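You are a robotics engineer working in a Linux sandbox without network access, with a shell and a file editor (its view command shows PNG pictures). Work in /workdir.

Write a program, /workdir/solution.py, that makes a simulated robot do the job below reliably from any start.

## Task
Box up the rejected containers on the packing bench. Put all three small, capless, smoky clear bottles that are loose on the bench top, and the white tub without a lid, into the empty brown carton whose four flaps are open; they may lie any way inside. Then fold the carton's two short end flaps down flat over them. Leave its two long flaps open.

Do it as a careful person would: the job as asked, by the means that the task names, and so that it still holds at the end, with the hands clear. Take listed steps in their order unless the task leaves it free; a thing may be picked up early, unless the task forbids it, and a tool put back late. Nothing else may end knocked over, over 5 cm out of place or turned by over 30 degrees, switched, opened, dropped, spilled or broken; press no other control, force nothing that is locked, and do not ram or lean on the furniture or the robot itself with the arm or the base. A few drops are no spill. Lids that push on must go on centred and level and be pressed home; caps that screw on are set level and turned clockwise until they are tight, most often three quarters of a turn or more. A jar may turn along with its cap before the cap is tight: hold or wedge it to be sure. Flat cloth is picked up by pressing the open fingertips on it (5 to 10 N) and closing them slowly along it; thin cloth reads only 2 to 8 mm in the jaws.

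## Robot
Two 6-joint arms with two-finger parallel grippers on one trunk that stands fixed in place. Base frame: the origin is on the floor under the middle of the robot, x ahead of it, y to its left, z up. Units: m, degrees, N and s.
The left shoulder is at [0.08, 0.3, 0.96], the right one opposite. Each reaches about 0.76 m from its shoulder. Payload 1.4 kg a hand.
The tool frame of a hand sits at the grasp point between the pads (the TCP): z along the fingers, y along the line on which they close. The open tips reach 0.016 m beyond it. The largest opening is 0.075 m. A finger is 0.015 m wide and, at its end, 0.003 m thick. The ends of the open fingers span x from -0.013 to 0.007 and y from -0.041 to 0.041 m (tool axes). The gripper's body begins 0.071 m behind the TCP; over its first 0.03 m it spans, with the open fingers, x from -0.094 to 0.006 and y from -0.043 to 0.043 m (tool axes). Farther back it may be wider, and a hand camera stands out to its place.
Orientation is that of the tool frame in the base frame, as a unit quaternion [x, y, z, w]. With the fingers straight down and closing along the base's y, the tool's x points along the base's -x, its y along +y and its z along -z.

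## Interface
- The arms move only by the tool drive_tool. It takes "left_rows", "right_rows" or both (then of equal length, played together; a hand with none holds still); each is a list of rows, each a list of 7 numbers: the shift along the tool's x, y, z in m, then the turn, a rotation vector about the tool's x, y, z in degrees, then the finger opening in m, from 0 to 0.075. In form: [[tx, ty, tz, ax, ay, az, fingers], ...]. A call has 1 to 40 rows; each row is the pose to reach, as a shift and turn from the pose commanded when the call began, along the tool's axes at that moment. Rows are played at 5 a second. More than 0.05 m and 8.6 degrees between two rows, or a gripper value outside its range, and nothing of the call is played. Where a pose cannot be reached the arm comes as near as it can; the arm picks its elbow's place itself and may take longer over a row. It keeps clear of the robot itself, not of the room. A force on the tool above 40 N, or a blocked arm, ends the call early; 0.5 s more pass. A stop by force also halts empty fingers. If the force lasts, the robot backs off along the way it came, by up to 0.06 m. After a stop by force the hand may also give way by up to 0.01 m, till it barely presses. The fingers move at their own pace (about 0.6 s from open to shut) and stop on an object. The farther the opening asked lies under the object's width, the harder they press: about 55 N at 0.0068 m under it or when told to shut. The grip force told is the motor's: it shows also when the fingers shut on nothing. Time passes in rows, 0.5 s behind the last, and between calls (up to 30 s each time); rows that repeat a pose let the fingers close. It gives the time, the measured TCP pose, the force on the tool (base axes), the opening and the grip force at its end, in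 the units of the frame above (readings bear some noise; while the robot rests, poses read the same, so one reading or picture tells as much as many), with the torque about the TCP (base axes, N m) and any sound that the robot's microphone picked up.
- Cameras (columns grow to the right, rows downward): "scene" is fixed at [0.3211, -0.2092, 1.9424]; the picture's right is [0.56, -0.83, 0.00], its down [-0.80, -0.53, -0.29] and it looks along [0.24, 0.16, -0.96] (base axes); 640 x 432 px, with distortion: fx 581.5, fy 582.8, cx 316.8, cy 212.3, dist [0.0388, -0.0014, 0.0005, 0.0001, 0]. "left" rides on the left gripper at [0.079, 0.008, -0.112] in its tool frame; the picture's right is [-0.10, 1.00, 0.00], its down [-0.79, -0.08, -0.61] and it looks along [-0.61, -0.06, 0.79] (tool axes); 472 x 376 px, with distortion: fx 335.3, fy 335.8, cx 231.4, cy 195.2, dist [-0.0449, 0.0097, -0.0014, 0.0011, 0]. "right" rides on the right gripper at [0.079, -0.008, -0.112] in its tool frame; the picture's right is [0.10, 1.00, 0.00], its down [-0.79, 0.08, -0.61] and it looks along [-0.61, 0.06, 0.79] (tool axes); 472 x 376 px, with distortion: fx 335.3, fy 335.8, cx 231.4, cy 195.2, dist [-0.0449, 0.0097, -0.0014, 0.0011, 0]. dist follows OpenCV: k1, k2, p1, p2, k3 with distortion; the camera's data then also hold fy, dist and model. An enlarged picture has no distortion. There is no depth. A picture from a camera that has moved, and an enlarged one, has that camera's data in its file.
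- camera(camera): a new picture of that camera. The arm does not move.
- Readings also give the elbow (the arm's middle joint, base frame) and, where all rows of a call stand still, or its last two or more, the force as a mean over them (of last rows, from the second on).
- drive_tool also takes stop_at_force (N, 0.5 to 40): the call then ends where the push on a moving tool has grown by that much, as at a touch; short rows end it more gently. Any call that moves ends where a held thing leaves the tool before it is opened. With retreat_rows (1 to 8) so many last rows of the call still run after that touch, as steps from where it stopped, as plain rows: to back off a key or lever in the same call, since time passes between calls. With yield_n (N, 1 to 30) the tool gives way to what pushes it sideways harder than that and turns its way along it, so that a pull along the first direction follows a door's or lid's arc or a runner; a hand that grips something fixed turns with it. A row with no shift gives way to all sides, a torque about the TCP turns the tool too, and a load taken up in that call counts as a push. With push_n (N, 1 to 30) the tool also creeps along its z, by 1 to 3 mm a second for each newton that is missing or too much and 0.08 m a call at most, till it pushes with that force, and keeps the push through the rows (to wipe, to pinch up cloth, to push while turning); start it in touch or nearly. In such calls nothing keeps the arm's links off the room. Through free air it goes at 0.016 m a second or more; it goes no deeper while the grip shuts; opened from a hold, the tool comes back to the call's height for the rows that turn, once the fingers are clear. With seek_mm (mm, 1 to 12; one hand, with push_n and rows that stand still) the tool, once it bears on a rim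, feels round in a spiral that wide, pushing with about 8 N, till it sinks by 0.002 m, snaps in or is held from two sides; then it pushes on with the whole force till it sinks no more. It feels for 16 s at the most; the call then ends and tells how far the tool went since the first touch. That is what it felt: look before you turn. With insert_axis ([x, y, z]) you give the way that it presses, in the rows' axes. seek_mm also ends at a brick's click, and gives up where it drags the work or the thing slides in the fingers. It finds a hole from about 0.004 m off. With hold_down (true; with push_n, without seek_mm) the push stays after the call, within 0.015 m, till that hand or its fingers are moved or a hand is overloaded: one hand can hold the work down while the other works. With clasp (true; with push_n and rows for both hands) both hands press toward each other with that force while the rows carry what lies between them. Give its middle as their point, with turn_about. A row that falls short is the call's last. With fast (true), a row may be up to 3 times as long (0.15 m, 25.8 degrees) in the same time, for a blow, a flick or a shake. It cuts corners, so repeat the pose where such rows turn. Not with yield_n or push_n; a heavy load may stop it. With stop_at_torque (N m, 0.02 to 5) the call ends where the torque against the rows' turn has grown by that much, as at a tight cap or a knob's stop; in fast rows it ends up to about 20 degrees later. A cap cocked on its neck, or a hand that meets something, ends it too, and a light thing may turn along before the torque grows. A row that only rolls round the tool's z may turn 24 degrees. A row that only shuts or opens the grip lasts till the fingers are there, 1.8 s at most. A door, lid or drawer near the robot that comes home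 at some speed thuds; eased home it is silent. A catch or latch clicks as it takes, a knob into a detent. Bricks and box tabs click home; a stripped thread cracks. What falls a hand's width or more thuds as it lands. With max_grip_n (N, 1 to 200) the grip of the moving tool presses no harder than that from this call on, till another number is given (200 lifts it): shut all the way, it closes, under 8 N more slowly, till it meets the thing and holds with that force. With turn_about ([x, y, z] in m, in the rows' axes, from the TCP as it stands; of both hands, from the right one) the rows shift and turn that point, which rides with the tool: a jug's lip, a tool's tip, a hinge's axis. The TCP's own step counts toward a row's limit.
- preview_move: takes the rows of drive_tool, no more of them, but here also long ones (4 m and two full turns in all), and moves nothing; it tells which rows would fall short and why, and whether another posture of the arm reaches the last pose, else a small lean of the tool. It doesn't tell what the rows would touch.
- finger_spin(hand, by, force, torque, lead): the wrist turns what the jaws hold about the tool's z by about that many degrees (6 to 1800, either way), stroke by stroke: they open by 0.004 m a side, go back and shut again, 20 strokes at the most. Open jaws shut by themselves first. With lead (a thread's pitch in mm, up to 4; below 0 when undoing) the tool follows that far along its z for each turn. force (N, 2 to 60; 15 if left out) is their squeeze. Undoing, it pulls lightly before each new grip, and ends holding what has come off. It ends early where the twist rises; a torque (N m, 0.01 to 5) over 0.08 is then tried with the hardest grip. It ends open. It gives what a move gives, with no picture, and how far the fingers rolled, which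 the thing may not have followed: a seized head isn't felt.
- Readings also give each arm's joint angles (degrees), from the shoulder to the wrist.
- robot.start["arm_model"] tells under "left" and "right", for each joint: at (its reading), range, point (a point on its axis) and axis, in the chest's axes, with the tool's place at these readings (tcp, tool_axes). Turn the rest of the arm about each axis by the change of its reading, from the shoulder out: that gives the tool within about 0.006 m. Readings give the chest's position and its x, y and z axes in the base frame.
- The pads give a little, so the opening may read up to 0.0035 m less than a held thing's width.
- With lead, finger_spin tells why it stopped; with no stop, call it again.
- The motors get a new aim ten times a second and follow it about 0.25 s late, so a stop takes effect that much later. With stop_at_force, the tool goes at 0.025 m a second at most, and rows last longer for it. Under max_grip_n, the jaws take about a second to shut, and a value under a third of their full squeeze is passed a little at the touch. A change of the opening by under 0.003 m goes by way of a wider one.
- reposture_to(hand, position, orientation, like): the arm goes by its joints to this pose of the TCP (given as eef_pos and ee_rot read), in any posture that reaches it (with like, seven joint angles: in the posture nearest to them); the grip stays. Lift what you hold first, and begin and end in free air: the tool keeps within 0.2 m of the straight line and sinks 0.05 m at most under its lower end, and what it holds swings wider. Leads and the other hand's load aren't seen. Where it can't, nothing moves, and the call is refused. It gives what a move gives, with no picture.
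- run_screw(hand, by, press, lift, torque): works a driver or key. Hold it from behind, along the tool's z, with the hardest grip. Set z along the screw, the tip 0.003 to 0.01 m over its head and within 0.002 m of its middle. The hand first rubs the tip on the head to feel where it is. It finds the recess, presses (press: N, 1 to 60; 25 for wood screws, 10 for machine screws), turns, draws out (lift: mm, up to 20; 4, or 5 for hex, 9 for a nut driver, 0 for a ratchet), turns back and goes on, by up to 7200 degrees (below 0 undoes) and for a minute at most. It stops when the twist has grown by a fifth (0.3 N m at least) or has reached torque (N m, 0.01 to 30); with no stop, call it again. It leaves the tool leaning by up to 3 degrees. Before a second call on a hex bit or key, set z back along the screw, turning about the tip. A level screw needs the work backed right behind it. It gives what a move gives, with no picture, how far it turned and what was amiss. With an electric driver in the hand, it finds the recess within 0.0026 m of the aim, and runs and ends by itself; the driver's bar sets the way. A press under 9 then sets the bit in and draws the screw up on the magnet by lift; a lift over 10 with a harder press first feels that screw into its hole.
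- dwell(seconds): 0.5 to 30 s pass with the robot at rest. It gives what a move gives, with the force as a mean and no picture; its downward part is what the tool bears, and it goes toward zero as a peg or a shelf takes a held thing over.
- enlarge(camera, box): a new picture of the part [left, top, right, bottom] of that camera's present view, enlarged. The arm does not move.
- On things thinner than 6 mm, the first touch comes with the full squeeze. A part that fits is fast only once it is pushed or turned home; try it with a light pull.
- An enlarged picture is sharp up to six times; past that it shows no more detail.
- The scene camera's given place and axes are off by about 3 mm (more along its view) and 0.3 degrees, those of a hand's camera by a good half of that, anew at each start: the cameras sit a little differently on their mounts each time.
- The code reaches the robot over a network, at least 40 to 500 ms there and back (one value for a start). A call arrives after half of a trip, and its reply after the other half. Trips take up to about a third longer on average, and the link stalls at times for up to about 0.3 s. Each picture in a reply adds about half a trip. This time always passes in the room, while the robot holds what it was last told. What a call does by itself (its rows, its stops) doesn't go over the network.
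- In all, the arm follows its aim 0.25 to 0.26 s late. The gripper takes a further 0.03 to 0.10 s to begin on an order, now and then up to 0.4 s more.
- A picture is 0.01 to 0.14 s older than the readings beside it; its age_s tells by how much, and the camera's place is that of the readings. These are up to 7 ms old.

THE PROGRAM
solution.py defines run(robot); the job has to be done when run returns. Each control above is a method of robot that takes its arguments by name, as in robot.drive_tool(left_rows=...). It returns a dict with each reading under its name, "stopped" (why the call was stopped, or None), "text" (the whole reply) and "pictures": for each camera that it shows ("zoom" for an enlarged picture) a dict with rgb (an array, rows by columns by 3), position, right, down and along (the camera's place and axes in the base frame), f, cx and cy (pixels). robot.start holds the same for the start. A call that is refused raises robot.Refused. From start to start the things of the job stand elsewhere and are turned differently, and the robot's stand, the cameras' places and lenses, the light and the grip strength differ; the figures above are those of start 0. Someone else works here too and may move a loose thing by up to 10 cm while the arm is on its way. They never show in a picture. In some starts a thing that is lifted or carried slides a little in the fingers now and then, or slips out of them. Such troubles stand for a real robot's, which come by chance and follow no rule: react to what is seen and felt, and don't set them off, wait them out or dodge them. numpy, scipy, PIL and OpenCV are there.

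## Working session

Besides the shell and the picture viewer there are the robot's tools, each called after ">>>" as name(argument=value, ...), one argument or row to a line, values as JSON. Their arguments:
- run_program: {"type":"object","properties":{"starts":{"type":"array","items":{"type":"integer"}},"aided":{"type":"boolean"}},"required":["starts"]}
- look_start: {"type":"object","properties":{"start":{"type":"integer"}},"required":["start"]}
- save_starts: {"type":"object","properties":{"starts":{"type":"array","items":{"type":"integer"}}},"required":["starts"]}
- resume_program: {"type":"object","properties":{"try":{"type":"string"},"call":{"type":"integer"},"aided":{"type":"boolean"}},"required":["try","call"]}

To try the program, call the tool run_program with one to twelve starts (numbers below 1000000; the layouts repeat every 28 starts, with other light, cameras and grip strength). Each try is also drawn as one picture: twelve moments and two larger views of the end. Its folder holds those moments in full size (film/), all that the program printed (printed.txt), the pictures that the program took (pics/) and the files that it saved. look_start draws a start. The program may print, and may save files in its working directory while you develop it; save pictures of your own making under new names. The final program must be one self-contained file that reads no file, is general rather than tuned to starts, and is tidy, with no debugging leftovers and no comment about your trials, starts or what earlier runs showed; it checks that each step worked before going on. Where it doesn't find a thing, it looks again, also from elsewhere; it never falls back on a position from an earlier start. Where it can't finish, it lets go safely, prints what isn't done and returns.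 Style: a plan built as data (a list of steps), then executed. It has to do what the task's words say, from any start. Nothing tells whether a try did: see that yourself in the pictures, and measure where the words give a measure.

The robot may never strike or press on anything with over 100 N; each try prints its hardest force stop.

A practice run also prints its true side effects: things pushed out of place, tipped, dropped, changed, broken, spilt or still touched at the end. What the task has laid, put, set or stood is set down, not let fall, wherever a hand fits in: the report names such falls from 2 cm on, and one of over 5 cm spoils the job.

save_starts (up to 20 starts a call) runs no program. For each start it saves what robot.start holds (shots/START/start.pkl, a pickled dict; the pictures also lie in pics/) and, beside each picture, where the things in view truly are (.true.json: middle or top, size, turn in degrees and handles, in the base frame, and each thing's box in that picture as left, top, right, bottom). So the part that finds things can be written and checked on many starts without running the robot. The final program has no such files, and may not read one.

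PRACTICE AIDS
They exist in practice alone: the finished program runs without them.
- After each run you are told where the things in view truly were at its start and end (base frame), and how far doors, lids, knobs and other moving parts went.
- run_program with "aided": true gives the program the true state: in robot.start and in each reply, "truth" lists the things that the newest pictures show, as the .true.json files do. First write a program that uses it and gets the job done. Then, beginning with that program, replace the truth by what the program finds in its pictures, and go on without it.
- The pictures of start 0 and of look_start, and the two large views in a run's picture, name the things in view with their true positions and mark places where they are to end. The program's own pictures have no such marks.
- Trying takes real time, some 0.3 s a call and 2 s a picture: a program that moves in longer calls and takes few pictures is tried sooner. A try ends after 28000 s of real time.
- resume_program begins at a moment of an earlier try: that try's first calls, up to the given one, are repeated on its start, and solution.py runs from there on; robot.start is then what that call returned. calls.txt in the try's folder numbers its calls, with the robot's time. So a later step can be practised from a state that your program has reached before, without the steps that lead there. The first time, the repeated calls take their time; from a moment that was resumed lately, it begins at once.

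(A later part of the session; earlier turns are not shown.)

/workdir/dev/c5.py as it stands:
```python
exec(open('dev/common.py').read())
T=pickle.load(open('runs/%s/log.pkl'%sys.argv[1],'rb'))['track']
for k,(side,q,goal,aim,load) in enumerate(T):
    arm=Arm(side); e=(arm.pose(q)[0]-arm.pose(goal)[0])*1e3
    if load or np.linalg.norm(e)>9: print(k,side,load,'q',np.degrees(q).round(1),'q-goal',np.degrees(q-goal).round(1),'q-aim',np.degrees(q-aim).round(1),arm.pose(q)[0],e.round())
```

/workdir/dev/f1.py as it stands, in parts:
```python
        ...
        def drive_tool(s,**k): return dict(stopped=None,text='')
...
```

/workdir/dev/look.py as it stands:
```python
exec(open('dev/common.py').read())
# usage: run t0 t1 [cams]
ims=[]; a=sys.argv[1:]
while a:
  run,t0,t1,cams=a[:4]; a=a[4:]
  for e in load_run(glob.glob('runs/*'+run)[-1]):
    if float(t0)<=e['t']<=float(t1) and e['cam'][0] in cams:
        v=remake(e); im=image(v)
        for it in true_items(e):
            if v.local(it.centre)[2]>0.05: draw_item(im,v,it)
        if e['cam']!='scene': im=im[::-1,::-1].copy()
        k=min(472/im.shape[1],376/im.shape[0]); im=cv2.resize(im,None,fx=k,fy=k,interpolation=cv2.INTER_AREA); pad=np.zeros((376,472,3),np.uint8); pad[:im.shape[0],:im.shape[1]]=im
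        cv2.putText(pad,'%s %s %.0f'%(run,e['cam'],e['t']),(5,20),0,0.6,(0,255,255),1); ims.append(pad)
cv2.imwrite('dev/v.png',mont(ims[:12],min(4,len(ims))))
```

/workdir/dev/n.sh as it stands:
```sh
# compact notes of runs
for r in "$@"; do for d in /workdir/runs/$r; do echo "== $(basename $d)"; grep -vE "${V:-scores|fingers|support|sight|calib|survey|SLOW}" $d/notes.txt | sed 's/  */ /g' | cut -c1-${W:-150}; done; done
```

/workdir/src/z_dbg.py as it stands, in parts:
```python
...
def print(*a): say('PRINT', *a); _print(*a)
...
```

>>> run_program(
  starts=[64,83,76,77,78,81],
  aided=true,
)

```text
start 64: the program ran to its end; ended at 379 s after 137 calls; force stops 0; side effects: none; picture: runs/017_start64/film.png
truly, at the start (base frame, m): retained sample bottle middle [0.636, -0.251, 0.862], turned -92.0 degrees; bench carton middle [0.575, -0.051, 0.871], turned -94.0 degrees; retained sample bottle middle [0.516, 0.201, 0.862], turned 119.0 degrees; cracked bottle middle [0.681, -0.356, 0.862], turned 149.0 degrees; small tub middle [0.541, 0.421, 0.869], turned -49.0 degrees; bench carton first short flap middle [0.563, -0.212, 0.968], turned to 100.0 degrees (shut 0.0, open 115.0); bench carton second short flap middle [0.587, 0.113, 0.968], turned to 103.0 degrees (shut 0.0, open 115.0); bench carton second long flap middle [0.456, -0.042, 0.972], turned to 109.0 degrees (shut 0.0, open 115.0); tool drawer middle [0.624, -0.4, 0.695], slid to 0.0 (shut 0.0, open 0.36); bench carton first long flap middle [0.692, -0.06, 0.973], turned to 106.0 degrees (shut 0.0, open 115.0)
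truly, at the end (base frame, m): retained sample bottle middle [0.632, 0.028, 0.868], turned -117.0 degrees; bench carton middle [0.576, -0.051, 0.871], turned -94.0 degrees; retained sample bottle middle [0.56, -0.136, 0.868], turned 50.0 degrees; cracked bottle middle [0.565, -0.003, 0.848], turned 150.0 degrees; small tub middle [0.628, -0.069, 0.875], turned -87.0 degrees; bench carton first short flap middle [0.569, -0.154, 0.92], turned to -0.0 degrees (shut 0.0, open 115.0); bench carton second short flap middle [0.584, 0.053, 0.92], turned to -0.0 degrees (shut 0.0, open 115.0); bench carton second long flap middle [0.456, -0.042, 0.972], turned to 109.2 degrees (shut 0.0, open 115.0)
truly, parts that move: bench carton first short flap turns from 0 (shut) to 115 (open) degrees: 100 at the start, -0 to 100 on the way, -0 at the end; bench carton second short flap turns from 0 (shut) to 115 (open) degrees: 103 at the start, -0 to 103 on the way, -0 at the end; bench carton second long flap turns from 0 (shut) to 115 (open) degrees: 109 at the start, 109 to 109.2 on the way, 109.2 at the end; tool drawer slides from 0 (shut) to 360 (open) mm: 0 at the start, 0 to 0 on the way, 0 at the end; bench carton first long flap turns from 0 (shut) to 115 (open) degrees: 106 at the start, 106 to 106.2 on the way, 106.2 at the end; scale tare button slides from 0 (shut) to 5 (open) mm: -0 at the start, -0 to -0 on the way, -0 at the end; packed carton first long flap turns from 0 (shut) to 115 (open) degrees: 3.7 at the start, 3.7 to 3.7 on the way, 3.7 at the end; packed carton second short flap turns from 0 (shut) to 115 (open) degrees: -0 at the start, -0 to -0 on the way, -0 at the end
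pack container 1 of 4: a move ended early: stopped in row 12 (right hand): the held thing left the tool; the commanded pose is now the measured one
The containers are in the carton and its short flaps are down.

start 83: the program ran to its end; ended at 295 s after 122 calls; force stops 0; side effects: none; picture: runs/017_start83/film.png
truly, at the start (base frame, m): retained sample bottle middle [0.579, -0.251, 0.862], turned 36.0 degrees; bench carton middle [0.6, -0.05, 0.871], turned -90.0 degrees; retained sample bottle middle [0.503, 0.186, 0.862], turned 180.0 degrees; cracked bottle middle [0.687, -0.343, 0.862], turned 26.0 degrees; small tub middle [0.678, 0.262, 0.869], turned 87.0 degrees; bench carton first short flap middle [0.6, -0.212, 0.968], turned to 100.0 degrees (shut 0.0, open 115.0); bench carton second short flap middle [0.6, 0.114, 0.968], turned to 103.0 degrees (shut 0.0, open 115.0); bench carton second long flap middle [0.48, -0.05, 0.972], turned to 109.0 degrees (shut 0.0, open 115.0); tool drawer middle [0.624, -0.45, 0.695], slid to 0.0 (shut 0.0, open 0.36); bench carton first long flap middle [0.717, -0.05, 0.973], turned to 106.0 degrees (shut 0.0, open 115.0); packed carton first long flap middle [0.817, 0.418, 0.928], turned to 3.7 degrees (shut 0.0, open 115.0)
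truly, at the end (base frame, m): retained sample bottle middle [0.553, -0.011, 0.868], turned 64.0 degrees; bench carton middle [0.6, -0.05, 0.871], turned -90.0 degrees; retained sample bottle middle [0.6, -0.07, 0.868], turned 126.0 degrees; cracked bottle middle [0.615, 0.035, 0.868], turned 88.0 degrees; small tub middle [0.646, -0.026, 0.875], turned 51.0 degrees; bench carton first short flap middle [0.6, -0.154, 0.92], turned to -0.0 degrees (shut 0.0, open 115.0); bench carton second short flap middle [0.6, 0.054, 0.92], turned to -0.0 degrees (shut 0.0, open 115.0); bench carton second long flap middle [0.48, -0.05, 0.972], turned to 109.2 degrees (shut 0.0, open 115.0)
truly, parts that move: bench carton first short flap turns from 0 (shut) to 115 (open) degrees: 100 at the start, -0 to 100 on the way, -0 at the end; bench carton second short flap turns from 0 (shut) to 115 (open) degrees: 103 at the start, -0 to 103 on the way, -0 at the end; bench carton second long flap turns from 0 (shut) to 115 (open) degrees: 109 at the start, 109 to 109.2 on the way, 109.2 at the end; tool drawer slides from 0 (shut) to 360 (open) mm: 0 at the start, 0 to 0 on the way, 0 at the end; bench carton first long flap turns from 0 (shut) to 115 (open) degrees: 106 at the start, 106 to 106.2 on the way, 106.2 at the end; packed carton first long flap turns from 0 (shut) to 115 (open) degrees: 3.7 at the start, 3.7 to 3.7 on the way, 3.7 at the end; packed carton second short flap turns from 0 (shut) to 115 (open) degrees: -0 at the start, -0 to -0 on the way, -0 at the end; packed carton second long flap turns from 0 (shut) to 115 (open) degrees: 6.7 at the start, 6.7 to 6.7 on the way, 6.7 at the end
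The containers are in the carton and its short flaps are down.

start 76: the program ran to its end; ended at 460 s after 198 calls; force stops 20, the hardest at 40 N; side effects: none; picture: runs/017_start76/film.png
truly, at the start (base frame, m): retained sample bottle middle [0.636, -0.318, 0.862], turned 108.0 degrees; bench carton middle [0.593, -0.029, 0.871], turned 88.0 degrees; retained sample bottle middle [0.67, 0.183, 0.862], turned 18.0 degrees; cracked bottle middle [0.592, -0.401, 0.862], turned 86.0 degrees; small tub middle [0.679, 0.28, 0.869], turned -1.0 degrees; bench carton first short flap middle [0.599, 0.133, 0.968], turned to 100.0 degrees (shut 0.0, open 115.0); bench carton second short flap middle [0.586, -0.193, 0.968], turned to 103.0 degrees (shut 0.0, open 115.0); bench carton first long flap middle [0.476, -0.024, 0.973], turned to 106.0 degrees (shut 0.0, open 115.0); tool drawer middle [0.624, -0.4, 0.695], slid to 0.0 (shut 0.0, open 0.36); bench carton second long flap middle [0.713, -0.034, 0.972], turned to 109.0 degrees (shut 0.0, open 115.0)
truly, at the end (base frame, m): retained sample bottle middle [0.643, 0.01, 0.868], turned 170.0 degrees; bench carton middle [0.593, -0.029, 0.871], turned 88.0 degrees; retained sample bottle middle [0.633, 0.394, 0.022], turned -82.0 degrees; cracked bottle middle [0.586, 0.058, 0.868], turned 168.0 degrees; small tub middle [0.587, -0.022, 0.875], turned -69.0 degrees; bench carton first short flap middle [0.6, 0.133, 0.968], turned to 100.0 degrees (shut 0.0, open 115.0); bench carton second short flap middle [0.586, -0.193, 0.968], turned to 103.0 degrees (shut 0.0, open 115.0); bench carton second long flap middle [0.713, -0.034, 0.972], turned to 109.0 degrees (shut 0.0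, open 115.0); bench carton first long flap middle [0.476, -0.024, 0.973], turned to 106.0 degrees (shut 0.0, open 115.0); parcel scale middle [0.89, 0.11, 0.847], turned 90.0 degrees; packed carton second short flap middle [0.874, 0.366, 0.92], turned to -0.0 degrees (shut 0.0, open 115.0); packed carton first long flap middle [0.817, 0.468, 0.928], turned to 3.7 degrees (shut 0.0, open 115.0); amber bottle middle [0.896, 0.446, 0.868], turned 50.0 degrees; packed carton middle [0.87, 0.47, 0.871], turned 92.0 degrees; amber bottle middle [0.894, 0.496, 0.868], turned 90.0 degrees; packed carton second long flap middle [0.923, 0.472, 0.93], turned to 6.7 degrees (shut 0.0, open 115.0)
truly, parts that move: bench carton first short flap turns from 0 (shut) to 115 (open) degrees: 100 at the start, 100 to 100 on the way, 100 at the end; bench carton second short flap turns from 0 (shut) to 115 (open) degrees: 103 at the start, 103 to 103 on the way, 103 at the end; bench carton first long flap turns from 0 (shut) to 115 (open) degrees: 106 at the start, 106 to 106 on the way, 106 at the end; tool drawer slides from 0 (shut) to 360 (open) mm: 0 at the start, 0 to 0 on the way, 0 at the end; bench carton second long flap turns from 0 (shut) to 115 (open) degrees: 109 at the start, 109 to 109 on the way, 109 at the end; packed carton first long flap turns from 0 (shut) to 115 (open) degrees: 3.7 at the start, 3.7 to 3.7 on the way, 3.7 at the end; packed carton second short flap turns from 0 (shut) to 115 (open) degrees: -0 at the start, -0 to -0 on the way, -0 at the end; scale tare button slides from 0 (shut) to 5 (open) mm: -0 at the start, -0 to -0 on the way, -0 at the end
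he commanded pose is now the measured one
pack container 4 of 4: the bottle is no longer where it was
withdrawing: a move ended early: stopped in row 4 (left hand): the force on the tool passed its limit at 40 N (the readings are from after the stop); the commanded pose is now the measured one
withdrawing: a move ended early: stopped in row 5 (left hand): the force on the tool passed its limit at 40 N (the readings are from after the stop); the commanded pose is now the measured one
withdrawing: a move ended early: stopped in row 4 (left hand): the force on the tool passed its limit at 40 N (the readings are from after the stop); the commanded pose is now the measured one
pack container 4 of 4: the bottle is no longer where it was
withdrawing: a move ended early: stopped in row 4 (left hand): the force on the tool passed its limit at 40 N (the readings are from after the stop); the commanded pose is now the measured one
withdrawing: a move ended early: stopped in row 4 (left hand): the force on the tool passed its limit at 40 N (the readings are from after the stop); the commanded pose is now the measured one
withdrawing: a move ended early: stopped in row 6 (left hand): the force on the tool passed its limit at 40 N (the readings are from after the stop); the commanded pose is now the measured one
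pack container 4 of 4: the bottle is no longer where it was
withdrawing: something held the arm back
withdrawing: a move ended early: stopped in row 7 (left hand): the force on the tool passed its limit at 40 N (the readings are from after the stop); the commanded pose is now the measured one
withdrawing: a move ended early: stopped in row 4 (left hand): the force on the tool passed its limit at 40 N (the readings are from after the stop); the commanded pose is now the measured one
pack container 4 of 4: the bottle is no longer where it was
withdrawing: a move ended early: stopped in row 4 (left hand): the force on the tool passed its limit at 40 N (the readings are from after the stop); the commanded pose is now the measured one
withdrawing: a move ended early: stopped in row 5 (left hand): the force on the tool passed its limit at 40 N (the readings are from after the stop); the commanded pose is now the measured one
withdrawing: a move ended early: stopped in row 5 (left hand): the force on the tool passed its limit at 40 N (the readings are from after the stop); the commanded pose is now the measured one
Not done: pack container 4 of 4; fold the short flaps

start 77: the program ran to its end; ended at 293 s after 125 calls; force stops 0; side effects: none; picture: runs/017_start77/film.png
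truly, at the start (base frame, m): retained sample bottle middle [0.64, -0.2, 0.862], turned 48.0 degrees; bench carton middle [0.592, 0.042, 0.871], turned 87.0 degrees; retained sample bottle middle [0.604, 0.282, 0.862], turned -43.0 degrees; cracked bottle middle [0.67, -0.356, 0.862], turned -159.0 degrees; small tub middle [0.514, 0.465, 0.869], turned -98.0 degrees; bench carton first short flap middle [0.601, 0.203, 0.968], turned to 100.0 degrees (shut 0.0, open 115.0); bench carton second short flap middle [0.583, -0.122, 0.968], turned to 103.0 degrees (shut 0.0, open 115.0); bench carton first long flap middle [0.475, 0.049, 0.973], turned to 106.0 degrees (shut 0.0, open 115.0); tool drawer middle [0.624, -0.4, 0.695], slid to 0.0 (shut 0.0, open 0.36); bench carton second long flap middle [0.711, 0.035, 0.972], turned to 109.0 degrees (shut 0.0, open 115.0)
truly, at the end (base frame, m): retained sample bottle middle [0.635, 0.023, 0.868], turned 47.0 degrees; bench carton middle [0.592, 0.042, 0.871], turned 87.0 degrees; retained sample bottle middle [0.574, -0.028, 0.868], turned -78.0 degrees; cracked bottle middle [0.603, 0.09, 0.868], turned -85.0 degrees; small tub middle [0.56, 0.046, 0.875], turned -173.0 degrees; bench carton first short flap middle [0.598, 0.146, 0.92], turned to -0.0 degrees (shut 0.0, open 115.0); bench carton second short flap middle [0.586, -0.062, 0.92], turned to -0.0 degrees (shut 0.0, open 115.0); bench carton first long flap middle [0.475, 0.049, 0.973], turned to 106.1 degrees (shut 0.0, open 115.0)
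truly, parts that move: bench carton first short flap turns from 0 (shut) to 115 (open) degrees: 100 at the start, -0 to 100 on the way, -0 at the end; bench carton second short flap turns from 0 (shut) to 115 (open) degrees: 103 at the start, -0 to 103 on the way, -0 at the end; bench carton first long flap turns from 0 (shut) to 115 (open) degrees: 106 at the start, 106 to 106.1 on the way, 106.1 at the end; tool drawer slides from 0 (shut) to 360 (open) mm: 0 at the start, 0 to 0 on the way, 0 at the end; bench carton second long flap turns from 0 (shut) to 115 (open) degrees: 109 at the start, 109 to 109.2 on the way, 109.2 at the end; packed carton first long flap turns from 0 (shut) to 115 (open) degrees: 3.7 at the start, 3.7 to 3.7 on the way, 3.7 at the end; packed carton second short flap turns from 0 (shut) to 115 (open) degrees: -0 at the start, -0 to -0 on the way, -0 at the end; packed carton second long flap turns from 0 (shut) to 115 (open) degrees: 6.7 at the start, 6.7 to 6.7 on the way, 6.7 at the end
pack container 2 of 4: the tub is no longer where it was
The containers are in the carton and its short flaps are down.

start 78: the program ran to its end; ended at 330 s after 126 calls; force stops 0; side effects: none; picture: runs/017_start78/film.png
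truly, at the start (base frame, m): retained sample bottle middle [0.549, -0.259, 0.862], turned 172.0 degrees; bench carton middle [0.6, 0.0, 0.871], turned -90.0 degrees; retained sample bottle middle [0.575, 0.296, 0.862], turned 45.0 degrees; cracked bottle middle [0.616, -0.423, 0.862], turned 159.0 degrees; small tub middle [0.615, 0.389, 0.869], turned 79.0 degrees; bench carton first short flap middle [0.6, -0.162, 0.968], turned to 100.0 degrees (shut 0.0, open 115.0); bench carton second short flap middle [0.6, 0.164, 0.968], turned to 103.0 degrees (shut 0.0, open 115.0); tool drawer middle [0.624, -0.4, 0.695], slid to 0.0 (shut 0.0, open 0.36); bench carton second long flap middle [0.48, 0.0, 0.972], turned to 109.0 degrees (shut 0.0, open 115.0); bench carton first long flap middle [0.717, 0.0, 0.973], turned to 106.0 degrees (shut 0.0, open 115.0)
truly, at the end (base frame, m): retained sample bottle middle [0.609, 0.082, 0.868], turned -114.0 degrees; bench carton middle [0.6, 0.0, 0.871], turned -90.0 degrees; retained sample bottle middle [0.611, -0.053, 0.868], turned -13.0 degrees; cracked bottle middle [0.632, 0.004, 0.868], turned -152.0 degrees; small tub middle [0.575, -0.001, 0.875], turned 5.0 degrees; bench carton first short flap middle [0.6, -0.104, 0.92], turned to -0.0 degrees (shut 0.0, open 115.0); bench carton second short flap middle [0.6, 0.104, 0.92], turned to -0.0 degrees (shut 0.0, open 115.0); bench carton second long flap middle [0.48, 0.0, 0.972], turned to 109.2 degrees (shut 0.0, open 115.0)
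truly, parts that move: bench carton first short flap turns from 0 (shut) to 115 (open) degrees: 100 at the start, -0 to 100 on the way, -0 at the end; bench carton second short flap turns from 0 (shut) to 115 (open) degrees: 103 at the start, -0 to 103.1 on the way, -0 at the end; tool drawer slides from 0 (shut) to 360 (open) mm: 0 at the start, 0 to 0 on the way, 0 at the end; bench carton second long flap turns from 0 (shut) to 115 (open) degrees: 109 at the start, 109 to 109.2 on the way, 109.2 at the end; bench carton first long flap turns from 0 (shut) to 115 (open) degrees: 106 at the start, 106 to 106.2 on the way, 106.2 at the end; packed carton first long flap turns from 0 (shut) to 115 (open) degrees: 3.7 at the start, 3.7 to 3.7 on the way, 3.7 at the end; packed carton second short flap turns from 0 (shut) to 115 (open) degrees: -0 at the start, -0 to -0 on the way, -0 at the end; packed carton second long flap turns from 0 (shut) to 115 (open) degrees: 6.7 at the start, 6.7 to 6.7 on the way, 6.7 at the end
pack container 4 of 4: the bottle is no longer where it was
The containers are in the carton and its short flaps are down.

start 81: the program ran to its end; ended at 244 s after 114 calls; force stops 0; side effects: none; picture: runs/017_start81/film.png
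truly, at the start (base frame, m): retained sample bottle middle [0.56, -0.311, 0.862], turned 43.0 degrees; bench carton middle [0.6, 0.0, 0.871], turned -90.0 degrees; retained sample bottle middle [0.703, 0.357, 0.862], turned 126.0 degrees; cracked bottle middle [0.636, -0.438, 0.862], turned 18.0 degrees; small tub middle [0.691, 0.439, 0.869], turned 99.0 degrees; bench carton first short flap middle [0.6, -0.162, 0.968], turned to 100.0 degrees (shut 0.0, open 115.0); bench carton second short flap middle [0.6, 0.164, 0.968], turned to 103.0 degrees (shut 0.0, open 115.0); bench carton second long flap middle [0.48, 0.0, 0.972], turned to 109.0 degrees (shut 0.0, open 115.0); tool drawer middle [0.624, -0.4, 0.695], slid to 0.0 (shut 0.0, open 0.36); bench carton first long flap middle [0.717, 0.0, 0.973], turned to 106.0 degrees (shut 0.0, open 115.0)
truly, at the end (base frame, m): retained sample bottle middle [0.646, 0.026, 0.868], turned 81.0 degrees; bench carton middle [0.6, 0.0, 0.871], turned -90.0 degrees; retained sample bottle middle [0.703, 0.357, 0.862], turned 126.0 degrees; cracked bottle middle [0.61, 0.067, 0.868], turned 106.0 degrees; small tub middle [0.691, 0.439, 0.869], turned 99.0 degrees; bench carton first short flap middle [0.6, -0.162, 0.968], turned to 100.0 degrees (shut 0.0, open 115.0); bench carton second short flap middle [0.6, 0.164, 0.968], turned to 103.0 degrees (shut 0.0, open 115.0)
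truly, parts that move: bench carton first short flap turns from 0 (shut) to 115 (open) degrees: 100 at the start, 100 to 100 on the way, 100 at the end; bench carton second short flap turns from 0 (shut) to 115 (open) degrees: 103 at the start, 103 to 103 on the way, 103 at the end; bench carton second long flap turns from 0 (shut) to 115 (open) degrees: 109 at the start, 109 to 109 on the way, 109 at the end; tool drawer slides from 0 (shut) to 360 (open) mm: 0 at the start, 0 to 0 on the way, 0 at the end; bench carton first long flap turns from 0 (shut) to 115 (open) degrees: 106 at the start, 106 to 106 on the way, 106 at the end; packed carton first long flap turns from 0 (shut) to 115 (open) degrees: 3.7 at the start, 3.7 to 3.7 on the way, 3.7 at the end; packed carton second short flap turns from 0 (shut) to 115 (open) degrees: -0 at the start, -0 to -0 on the way, -0 at the end; packed carton second long flap turns from 0 (shut) to 115 (open) degrees: 6.7 at the start, 6.7 to 6.7 on the way, 6.7 at the end
pack container 1 of 4: the bottle is no longer where it was
pack container 3 of 4: the tub is no longer where it was
pack container 3 of 4: the tub is no longer where it was
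pack container 3 of 4: the tub is no longer where it was
pack container 3 of 4: the tub is no longer where it was
pack container 3 of 4: the tub is no longer where it was
pack container 3 of 4: the tub is no longer where it was
Not done: pack container 3 of 4; pack container 4 of 4; fold the short flaps
```

```bash
cd /workdir; V="SLOW|support|calib|fingers" W=210 sh dev/n.sh 017_start76 | awk '$1>140 && $1<330' | cut -c1-210; V="SLOW|support|calib|fingers" W=200 sh dev/n.sh 017_start81 | awk '$1>140 && $1<190'
```

```text
 145.4 scores b0.80 b0.75 b0.65 t0.62
 145.4 survey carton [594.6 -21.6] -2.4 e [1.6 7.4] loose b[668, 189]e[-2, 6, 0] t[680, 286]e[1, 6, -1] packed b[586, 64]e[0, 6, 0] b[642, 17]e[-1, 7, 0]
 145.4 grasp left t[680, 286]e[1, 6, -1] 0/58 score 22
 152.4 sight [ 5.4 -0.2 3.5] 0.48
 154.9 sight [2.5 2.9 0.8] 0.46
 177.9 held l t -64/51 true-believed fwd/left/up [-4.9 -7.3 -2.9] tilt 10 true 15 width 0.0602
 179.4 released at [ 1. -20.5 881.9] tilt 10 -63/51
 190.4 scores b0.81 b0.65 b0.52 b~0.43 t0.37 t~0.46
 190.4 survey carton [594.6 -21.6] -2.4 e [1.6 7.4] loose b[669, 189]e[-1, 6, 0] packed b[586, 64]e[0, 6, 0] b[644, 18]e[1, 8, 0] t[588, -15]e[1, 7, -1]
 190.4 grasp left b[669, 189]e[-1, 6, 0] -70/62 score 19
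 203.8 sight [ 6.4 -3.5 4.6] 0.65
 207.4 sight [1.4 2.4 1.2] 0.61
 213.4 trimmed -13
 218.5 STOP drive_tool stopped in row 8 (left hand): the force on the tool passed its limit at 40 N (the readings are from after the stop); the commanded pose is now the measured one []
 221.2 PRINT pack container 4 of 4: a move ended early: stopped in row 8 (left hand): the force on the tool passed its limit at 40 N (the readings are from after the stop); the commanded pose is now the measure
 222.6 STOP drive_tool stopped in row 4 (left hand): the force on the tool passed its limit at 40 N (the readings are from after the stop); the commanded pose is now the measured one []
 225.3 PRINT withdrawing: a move ended early: stopped in row 4 (left hand): the force on the tool passed its limit at 40 N (the readings are from after the stop); the commanded pose is now the measured one
 226.9 STOP drive_tool stopped in row 5 (left hand): the force on the tool passed its limit at 40 N (the readings are from after the stop); the commanded pose is now the measured one []
 229.6 PRINT withdrawing: a move ended early: stopped in row 5 (left hand): the force on the tool passed its limit at 40 N (the readings are from after the stop); the commanded pose is now the measured one
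 232.5 STOP drive_tool stopped in row 3 (left hand): the force on the tool passed its limit at 40 N (the readings are from after the stop); the commanded pose is now the measured one []
 235.2 PRINT withdrawing: a move ended early: stopped in row 3 (left hand): the force on the tool passed its limit at 40 N (the readings are from after the stop); the commanded pose is now the measured one
 241.2 scores b0.81 b0.52 b~0.43 b0.06 b~0.14 t0.37 t~0.46
 258.6 scores b0.53 b~0.57
 258.6 survey carton [594.6 -21.6] -2.4 e [1.6 7.4] loose b[586, 255]e[110, -74, -129] tilt41 packed b[586, 64]e[0, 6, 0] b[644, 18]e[1, 8, 0] t[588, -15]e[1, 7, -1]
 258.6 grasp left b[586, 255]e[110, -74, -129] tilt41 -5/58 score 22
 263.2 STOP drive_tool None ['heard: thud, thud']
 263.2 PRINT pack container 4 of 4: the bottle is no longer where it was
 278.4 STOP drive_tool stopped in row 4 (left hand): the force on the tool passed its limit at 40 N (the readings are from after the stop); the commanded pose is now the measured one []
 281.2 PRINT withdrawing: a move ended early: stopped in row 4 (left hand): the force on the tool passed its limit at 40 N (the readings are from after the stop); the commanded pose is now the measured one
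 285.2 trimmed -10
 285.2 path gap -24
 287.4 STOP drive_tool stopped in row 6 (left hand): the force on the tool passed its limit at 40 N (the readings are from after the stop); the commanded pose is now the measured one []
 290.1 PRINT withdrawing: a move ended early: stopped in row 6 (left hand): the force on the tool passed its limit at 40 N (the readings are from after the stop); the commanded pose is now the measured one
 291.7 path gap -8
 293.4 STOP drive_tool stopped in row 6 (left hand): the force on the tool passed its limit at 40 N (the readings are from after the stop); the commanded pose is now the measured one []
 296.1 PRINT withdrawing: a move ended early: stopped in row 6 (left hand): the force on the tool passed its limit at 40 N (the readings are from after the stop); the commanded pose is now the measured one
 296.1 grasp left b[586, 255]e[0, 197, -6] -5/58 score 22
 296.1 path gap -30
 301.6 PRINT pack container 4 of 4: the bottle is no longer where it was
 317.9 STOP drive_tool stopped in row 4 (left hand): the force on the tool passed its limit at 40 N (the readings are from after the stop); the commanded pose is now the measured one []
 320.6 PRINT withdrawing: a move ended early: stopped in row 4 (left hand): the force on the tool passed its limit at 40 N (the readings are from after the stop); the commanded pose is now the measured one
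 322.3 path gap -8
 324.3 STOP drive_tool stopped in row 5 (left hand): the force on the tool passed its limit at 40 N (the readings are from after the stop); the commanded pose is now the measured one []
 327.0 PRINT withdrawing: a move ended early: stopped in row 5 (left hand): the force on the tool passed its limit at 40 N (the readings are from after the stop); the commanded pose is now the measured one
 328.7 path gap -2
 141.4 released at [ 1.9 76.7 880.3] tilt 10 60/56
 152.0 scores b0.76 b0.76 b0.69 t0.69
 152.0 survey carton [600.7 -2.5] -0.4 e [ 0.7 -2.5] loose b[704, 354]e[1, -3, 0] t[694, 435]e[3, -4, -1] packed b[646, 25]e[0, -1, 0] b[610, 67]e[0, 0, 0]
 152.0 grasp left t[694, 435]e[3, -4, -1] -40/70 score 16
 158.6 PRINT pack container 3 of 4: the tub is no longer where it was
 167.3 scores b0.76 b0.76 b0.69 t0.69
 167.3 survey carton [600.7 -2.5] -0.4 e [ 0.7 -2.5] loose b[704, 354]e[1, -3, 0] t[694, 435]e[3, -4, -1] packed b[646, 25]e[0, -1, 0] b[610, 67]e[0, 0, 0]
 167.3 grasp left t[694, 435]e[3, -4, -1] -40/70 score 16
 173.9 PRINT pack container 3 of 4: the tub is no longer where it was
 182.6 scores b0.76 b0.75 b0.69 t0.69
 182.6 survey carton [600.7 -2.5] -0.4 e [ 0.7 -2.5] loose b[704, 354]e[1, -3, 0] t[694, 435]e[3, -4, -1] packed b[646, 25]e[0, -1, 0] b[610, 67]e[0, 0, 0]
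 182.6 grasp left t[694, 435]e[3, -4, -1] -40/70 score 16
 189.3 PRINT pack container 3 of 4: the tub is no longer where it was
```

```bash
cd /workdir; V="SLOW|support|calib|fingers|scores|survey" W=190 sh dev/n.sh 017_start64;  grep -h held runs/017_*/notes.txt | sed 's/  */ /g' | cut -c1-120; grep -h dwells runs/017_*/notes.txt | cut -c1-20
```

```text
== 017_start64
 5.7 carton now [573.8 -52.1 -4.3 101.1 99. 107.5 104.9]
 63.6 grasp right b[678, -353]e[-3, 3, 0] -5/58 score 22
 73.5 sight [ 2.8 -1. 2.2] 0.59
 76.8 sight [ 3.9 -2.5 -0.4] 0.62
 93.2 STOP drive_tool stopped in row 12 (right hand): the held thing left the tool; the commanded pose is now the measured one ['heard: thud']
 96.3 PRINT pack container 1 of 4: a move ended early: stopped in row 12 (right hand): the held thing left the tool; the commanded pose is now the measured one
 107.0 grasp left t[541, 416]e[0, -5, -1] 15/58 score 22
 114.4 sight [ 2.5 6.7 -0.8] 0.48
 117.9 sight [1.8 2.5 0.6] 0.59
 145.1 held l t -28/57 true-believed fwd/left/up [-7.4 1.6 -4.7] tilt 1 true 1 width 0.0601
 147.1 released at [ 61.5 -18.3 879.7] tilt 1 -28/57
 158.7 grasp left b[519, 198]e[3, -3, 0] -25/62 score 21
 166.7 sight [ 2.1 -0.4 0.1] 0.59
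 170.2 sight [ 2.3 -0.5 1.1] 0.65
 196.4 held l b -82/60 true-believed fwd/left/up [-18. 5.4 -6.9] tilt 13 true 13 width 0.0304
 198.4 released at [ -17.6 -108.1 878.9] tilt 13 -82/60
 200.4 path gap 2
 211.0 grasp right b[630, -252]e[-6, -1, 0] 70/66 score 8
 219.8 sight [ 1.8 -2.3 1.8] 0.58
 223.5 sight [0.6 2.1 1.3] 0.53
 232.2 path gap 4
 250.7 held r b 40/58 true-believed fwd/left/up [ 5.6 -5.7 -6.2] tilt 9 true 10 width 0.0333
 254.8 released at [ 46.5 91.7 878.2] tilt 9 40/58
 268.0 grasp right b~[680, -271]e[-4, -1, 1] tilt90 60/55 score -5
 277.6 sight [ 3.3 -2.9 2.8] 0.55
 281.5 sight [-0.5 0.4 1.5] 0.53
 307.8 held r b 51/30 true-believed fwd/left/up [12.4 -1.2 -0.9] tilt 111 true 115 width 0.0442
 309.9 released at [-15.9 44. 859.9] tilt 111 51/30
 362.8 flap angle 0
 373.4 flap angle 0
 378.6 PRINT The containers are in the carton and its short flaps are down.
 378.6 dwells 6 flaps [('first short flap', -0.0), ('second short flap', -0.0), ('second long flap', 109.2), ('first long flap', 106.2)]
 93.2 STOP drive_tool stopped in row 12 (right hand): the held thing left the tool; the commanded pose is now the measur
 96.3 PRINT pack container 1 of 4: a move ended early: stopped in row 12 (right hand): the held thing left the tool; the
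 145.1 held l t -28/57 true-believed fwd/left/up [-7.4 1.6 -4.7] tilt 1 true 1 width 0.0601
 196.4 held l b -82/60 true-believed fwd/left/up [-18. 5.4 -6.9] tilt 13 true 13 width 0.0304
 250.7 held r b 40/58 true-believed fwd/left/up [ 5.6 -5.7 -6.2] tilt 9 true 10 width 0.0333
 307.8 held r b 51/30 true-believed fwd/left/up [12.4 -1.2 -0.9] tilt 111 true 115 width 0.0442
 89.1 held r b 71/58 true-believed fwd/left/up [-11.6 -5.1 -6. ] tilt 1 true 1 width 0.033
 133.2 held r b 63/60 true-believed fwd/left/up [-13.7 -5.5 -5.2] tilt 2 true 1 width 0.032
 177.9 held l t -64/51 true-believed fwd/left/up [-4.9 -7.3 -2.9] tilt 10 true 15 width 0.0602
 401.1 PRINT withdrawing: something held the arm back
 83.5 held r b 61/58 true-believed fwd/left/up [ 2.3 -5.1 -5.7] tilt 8 true 9 width 0.0328
 133.5 held l t -68/45 true-believed fwd/left/up [-11.8 4.8 -1.8] tilt 13 true 14 width 0.06
 178.8 held r b 39/58 true-believed fwd/left/up [10.4 -1.9 -4.1] tilt 8 true 8 width 0.0333
 225.6 held l b -70/54 true-believed fwd/left/up [-4.6 6.3 -4.8] tilt 8 true 10 width 0.033
 90.5 held r b 67/57 true-believed fwd/left/up [-8.9 -5. -7.5] tilt 12 true 14 width 0.0332
 136.9 held l t -68/51 true-believed fwd/left/up [-5.6 -0.4 -2.6] tilt 9 true 11 width 0.0602
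 188.9 held l b -59/55 true-believed fwd/left/up [-1.3 1.5 -6.7] tilt 3 true 8 width 0.0329
 261.1 held r b 43/54 true-believed fwd/left/up [-13.6 -6.3 -6.7] tilt 6 true 11 width 0.0327
 95.8 held r b 43/57 true-believed fwd/left/up [-3.2 1. -7.6] tilt 1 true 2 width 0.032
 139.7 held r b 60/56 true-believed fwd/left/up [-1.5 -1.8 -8.3] tilt 10 true 10 width 0.032
 83.2 held r b 57/58 true-believed fwd/left/up [-0.5 -0.7 -3.9] tilt 0 true 0 width 0.032
 126.1 held l t -36/58 true-believed fwd/left/up [-5. 3.4 -3. ] tilt 6 true 6 width 0.0605
 173.6 held l b -58/56 true-believed fwd/left/up [-16.4 3.6 -4.8] tilt 15 true 17 width 0.0313
 223.7 held r b 97/68 true-believed fwd/left/up [-5.4 -3.3 -9.5] tilt 9 true 8 width 0.0317
 378.6 dwells 6 flap
 460.0 dwells 23 fla
 293.2 dwells 2 flap
 330.2 dwells 3 flap
 244.2 dwells None f
 295.0 dwells 2 flap
```

```bash
cd /workdir; OMP_NUM_THREADS=1 python3 dev/c5.py 017_start76 | sed 's/  */ /g' | grep left | head -20; awk '$2>200 && $2<240' runs/017_start76/calls.txt | tr '\n' ';'; OMP_NUM_THREADS=1 python3 dev/look.py 017_start76 200 265 sl 017_start81 155 176 l
```

```text
35 left True q [-1.5 38.6 64.3 15.6 -1. 1.5] q-goal [-0.1 0.3 -0.4 0.5 -0. 0.2] q-aim [ 0. 1.2 0.2 0.2 -0.3 0.4] [0.68 0.28 0.96] [ 0. -1. -2.]
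36 left True q [-15.7 35.4 39.2 18.5 -14.8 20.5] q-goal [ 0. -0.1 -0.2 0.3 0.1 -0.1] q-aim [ 0.2 -0.6 0.4 0. 0.5 -0.3] [0.68 0.1 1.19] [-1. 1. 2.]
37 left True q [-29.2 51.7 34.5 45.6 -27.2 33.7] q-goal [-0. 0.4 -0.3 1.1 0. 0.1] q-aim [-0.2 -0.1 -0.7 0.8 -0.3 -0.2] [ 0.58 -0.05 0.96] [-2. 1. -5.]
38 left True q [-29.2 51.8 40.3 37.9 -28.4 33.2] q-goal [-0. 0.6 -1.5 0.2 -1.2 -0.4] q-aim [-0.2 0.1 -1.9 0.5 -1.3 -0.4] [ 0.58 -0.06 0.94] [ 1. -5. 4.]
42 left False q [ 3.6 64.7 20.7 62.8 -60.4 59.4] q-goal [-0. 0.5 0.8 -0.4 -0.1 0. ] q-aim [ 0.2 -0.2 0.3 -0.1 -0.4 0.3] [0.66 0.21 0.92] [-1. -0. -9.]
44 left True q [ 1.3 69.3 12. 66.1 -60.9 56. ] q-goal [-0. 0.1 0.1 0.5 0.1 0.1] q-aim [ 0.1 -0.4 0.7 0.2 -0.1 0.1] [0.66 0.19 0.92] [-2. 0. -3.]
45 left True q [ 29.3 -20.9 103.5 75.2 -11.7 27. ] q-goal [ 0.1 -0.4 -0. 0.4 0.2 0.2] q-aim [-0. 0.5 -0.5 0.1 -0.2 0.4] [0.27 0.4 1. ] [-2. 0. 1.]
46 left True q [ 6.1 24.6 52.7 82.4 -23.1 52.2] q-goal [-0. 0.4 -0.8 0.5 0.2 -0.2] q-aim [ 0.1 -0.1 -0.2 0.2 0.5 -0.5] [0.5 0.31 1.02] [1. 0. 1.]
47 left True q [ 29.1 -20.9 103.6 74.7 -11.9 26.9] q-goal [-0. -0.4 0. -0.1 -0. 0.2] q-aim [-0.2 0.5 -0.4 0.2 -0.3 0.4] [0.27 0.4 1. ] [-0. 0. 1.]
48 left True q [ -5.4 6.3 112.4 -0.1 -1.6 1.9] q-goal [-0.1 0. -0. 0.6 0.4 -0. ] q-aim [ 0. -0.5 -0.4 0.9 0. 0.2] [0.52 0.25 0.95] [-2. 0. -2.]
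49 left True q [ -5.2 3.2 108. 7.1 -1.9 1.9] q-goal [ 0.2 -0.2 -0.1 -0.1 -0.3 0. ] q-aim [ 0.2 0.7 0.5 -0.4 -0.2 0.3] [0.52 0.25 0.98] [1. 1. 3.]
50 left True q [ 0.8 71.8 14. 67.2 -58.9 55. ] q-goal [-0. -0.4 1.8 -1.2 0. 0.2] q-aim [-0. -0.9 2.4 -1.5 0.2 -0.1] [0.65 0.18 0.88] [-0. -0. -4.]
51 left True q [ 0.8 70.8 14.3 67.1 -59. 55.1] q-goal [ 0.1 -1.1 2.1 -1.4 -0. -0. ] q-aim [ 0. -1.6 2.7 -1.7 0. -0.2] [0.65 0.18 0.89] [0. 1. 1.]
52 left True q [ -5.4 6.1 112.2 -0.3 -1.6 1.8] q-goal [-0.1 -0.2 -0.2 0.4 0.4 -0.1] q-aim [ 0.1 0.7 -0.6 0.7 0.1 0.1] [0.52 0.25 0.95] [-0. 0. 1.]
53 left True q [ -5.3 3. 108.1 6.3 -1.8 1.9] q-goal [ 0. -0.2 0.2 -0.6 -0.2 0.1] q-aim [ 0.1 0.7 0.8 -0.9 -0.1 0.2] [0.52 0.25 0.98] [ 1. -0. 2.]
54 left True q [ 1.2 71.1 14.4 66.7 -60.7 54.6] q-goal [ 0. -1.2 2.1 -1.2 0.1 0.2] q-aim [ 0.1 -1.7 2.7 -1.5 -0. 0. ] [0.65 0.18 0.89] [-0. 0. 1.]
55 left True q [ 1. 71. 12.6 68.6 -59.4 54.9] q-goal [-0. -0.7 0.8 -0.5 -0. 0.1] q-aim [ 0. -1.2 1.4 -0.8 0. -0. ] [0.65 0.19 0.9 ] [ 0. -0. 3.]
56 left True q [ -5.2 6.3 112.3 -0.3 -2.2 2. ] q-goal [ 0.1 0. -0.2 0.4 -0.2 0.1] q-aim [ 0.3 -0.5 -0.6 0.7 -0.6 -0.1] [0.52 0.25 0.95] [-0. 0. 0.]
57 left True q [ -5.3 3.1 107.9 6.8 -1.9 1.9] q-goal [-0.2 -0.3 -0. -0.1 0.3 -0.1] q-aim [ 0. 0.6 0.6 -0.4 -0. -0.2] [0.52 0.25 0.98] [ 0. -0. 3.]
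58 left True q [ 1. 69.3 11.9 68.2 -60.7 54.6] q-goal [-0. 0.5 -0.5 1. 0. 0. ] q-aim [0. 0. 0.1 0.7 0. 0.2] [0.65 0.18 0.92] [-2. -0. -3.]
88 203.8 s drive_tool;89 204.1 s camera;90 207.4 s drive_tool;91 207.7 s camera;92 211.0 s drive_tool;93 212.2 s drive_tool;94 213.4 s drive_tool;95 215.9 s drive_tool;96 218.5 s drive_tool;97 220.2 s dwell;98 221.2 s reposture_to;99 222.6 s drive_tool;100 224.3 s dwell;101 225.3 s reposture_to;102 226.9 s drive_tool;103 228.7 s dwell;104 229.6 s reposture_to;105 231.2 s drive_tool;106 232.5 s drive_tool;107 234.2 s dwell;108 235.2 s reposture_to;
```

View /workdir/dev/v.png

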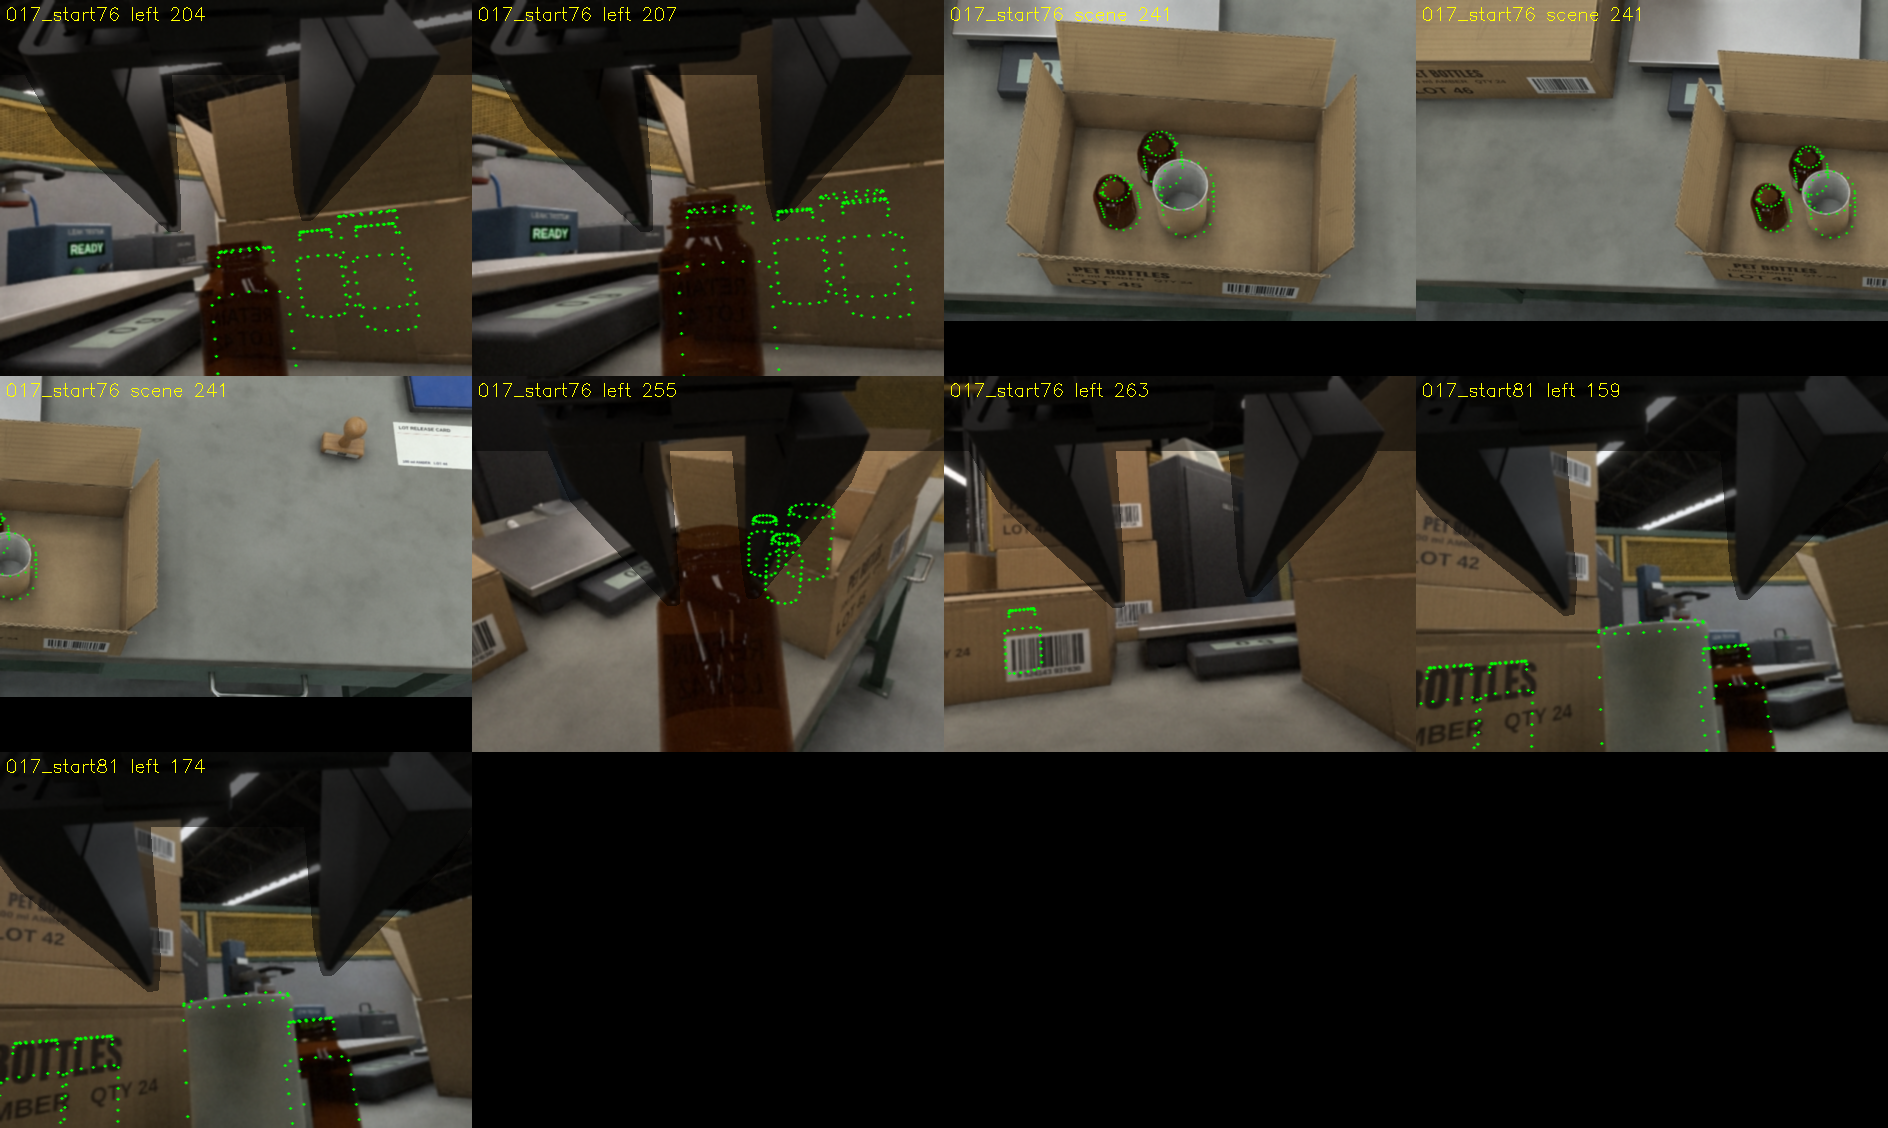

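```bash
cd /workdir; cat > solution.py <<'E'
import numpy as np
from scipy.spatial.transform import Rotation
def run(robot):
    def show(r): print(r["t"], r["left_eef_pos"], r["left_joint angles"], r["left_contact_force"], r["left_moment"], r.get("stopped") and r["stopped"][:20])
    r = robot.start; show(r)
    up = Rotation.from_quat(r["left_ee_rot"]).inv().apply([0, 0, 1])
    for k in [1] * 9 + [-1] * 5:
        r = robot.drive_tool(left_rows=[[*(up * 0.0025 * k * n), 0, 0, 0, 0] for n in (1, 2)]); show(r)
E
```

```text
(no output)
```

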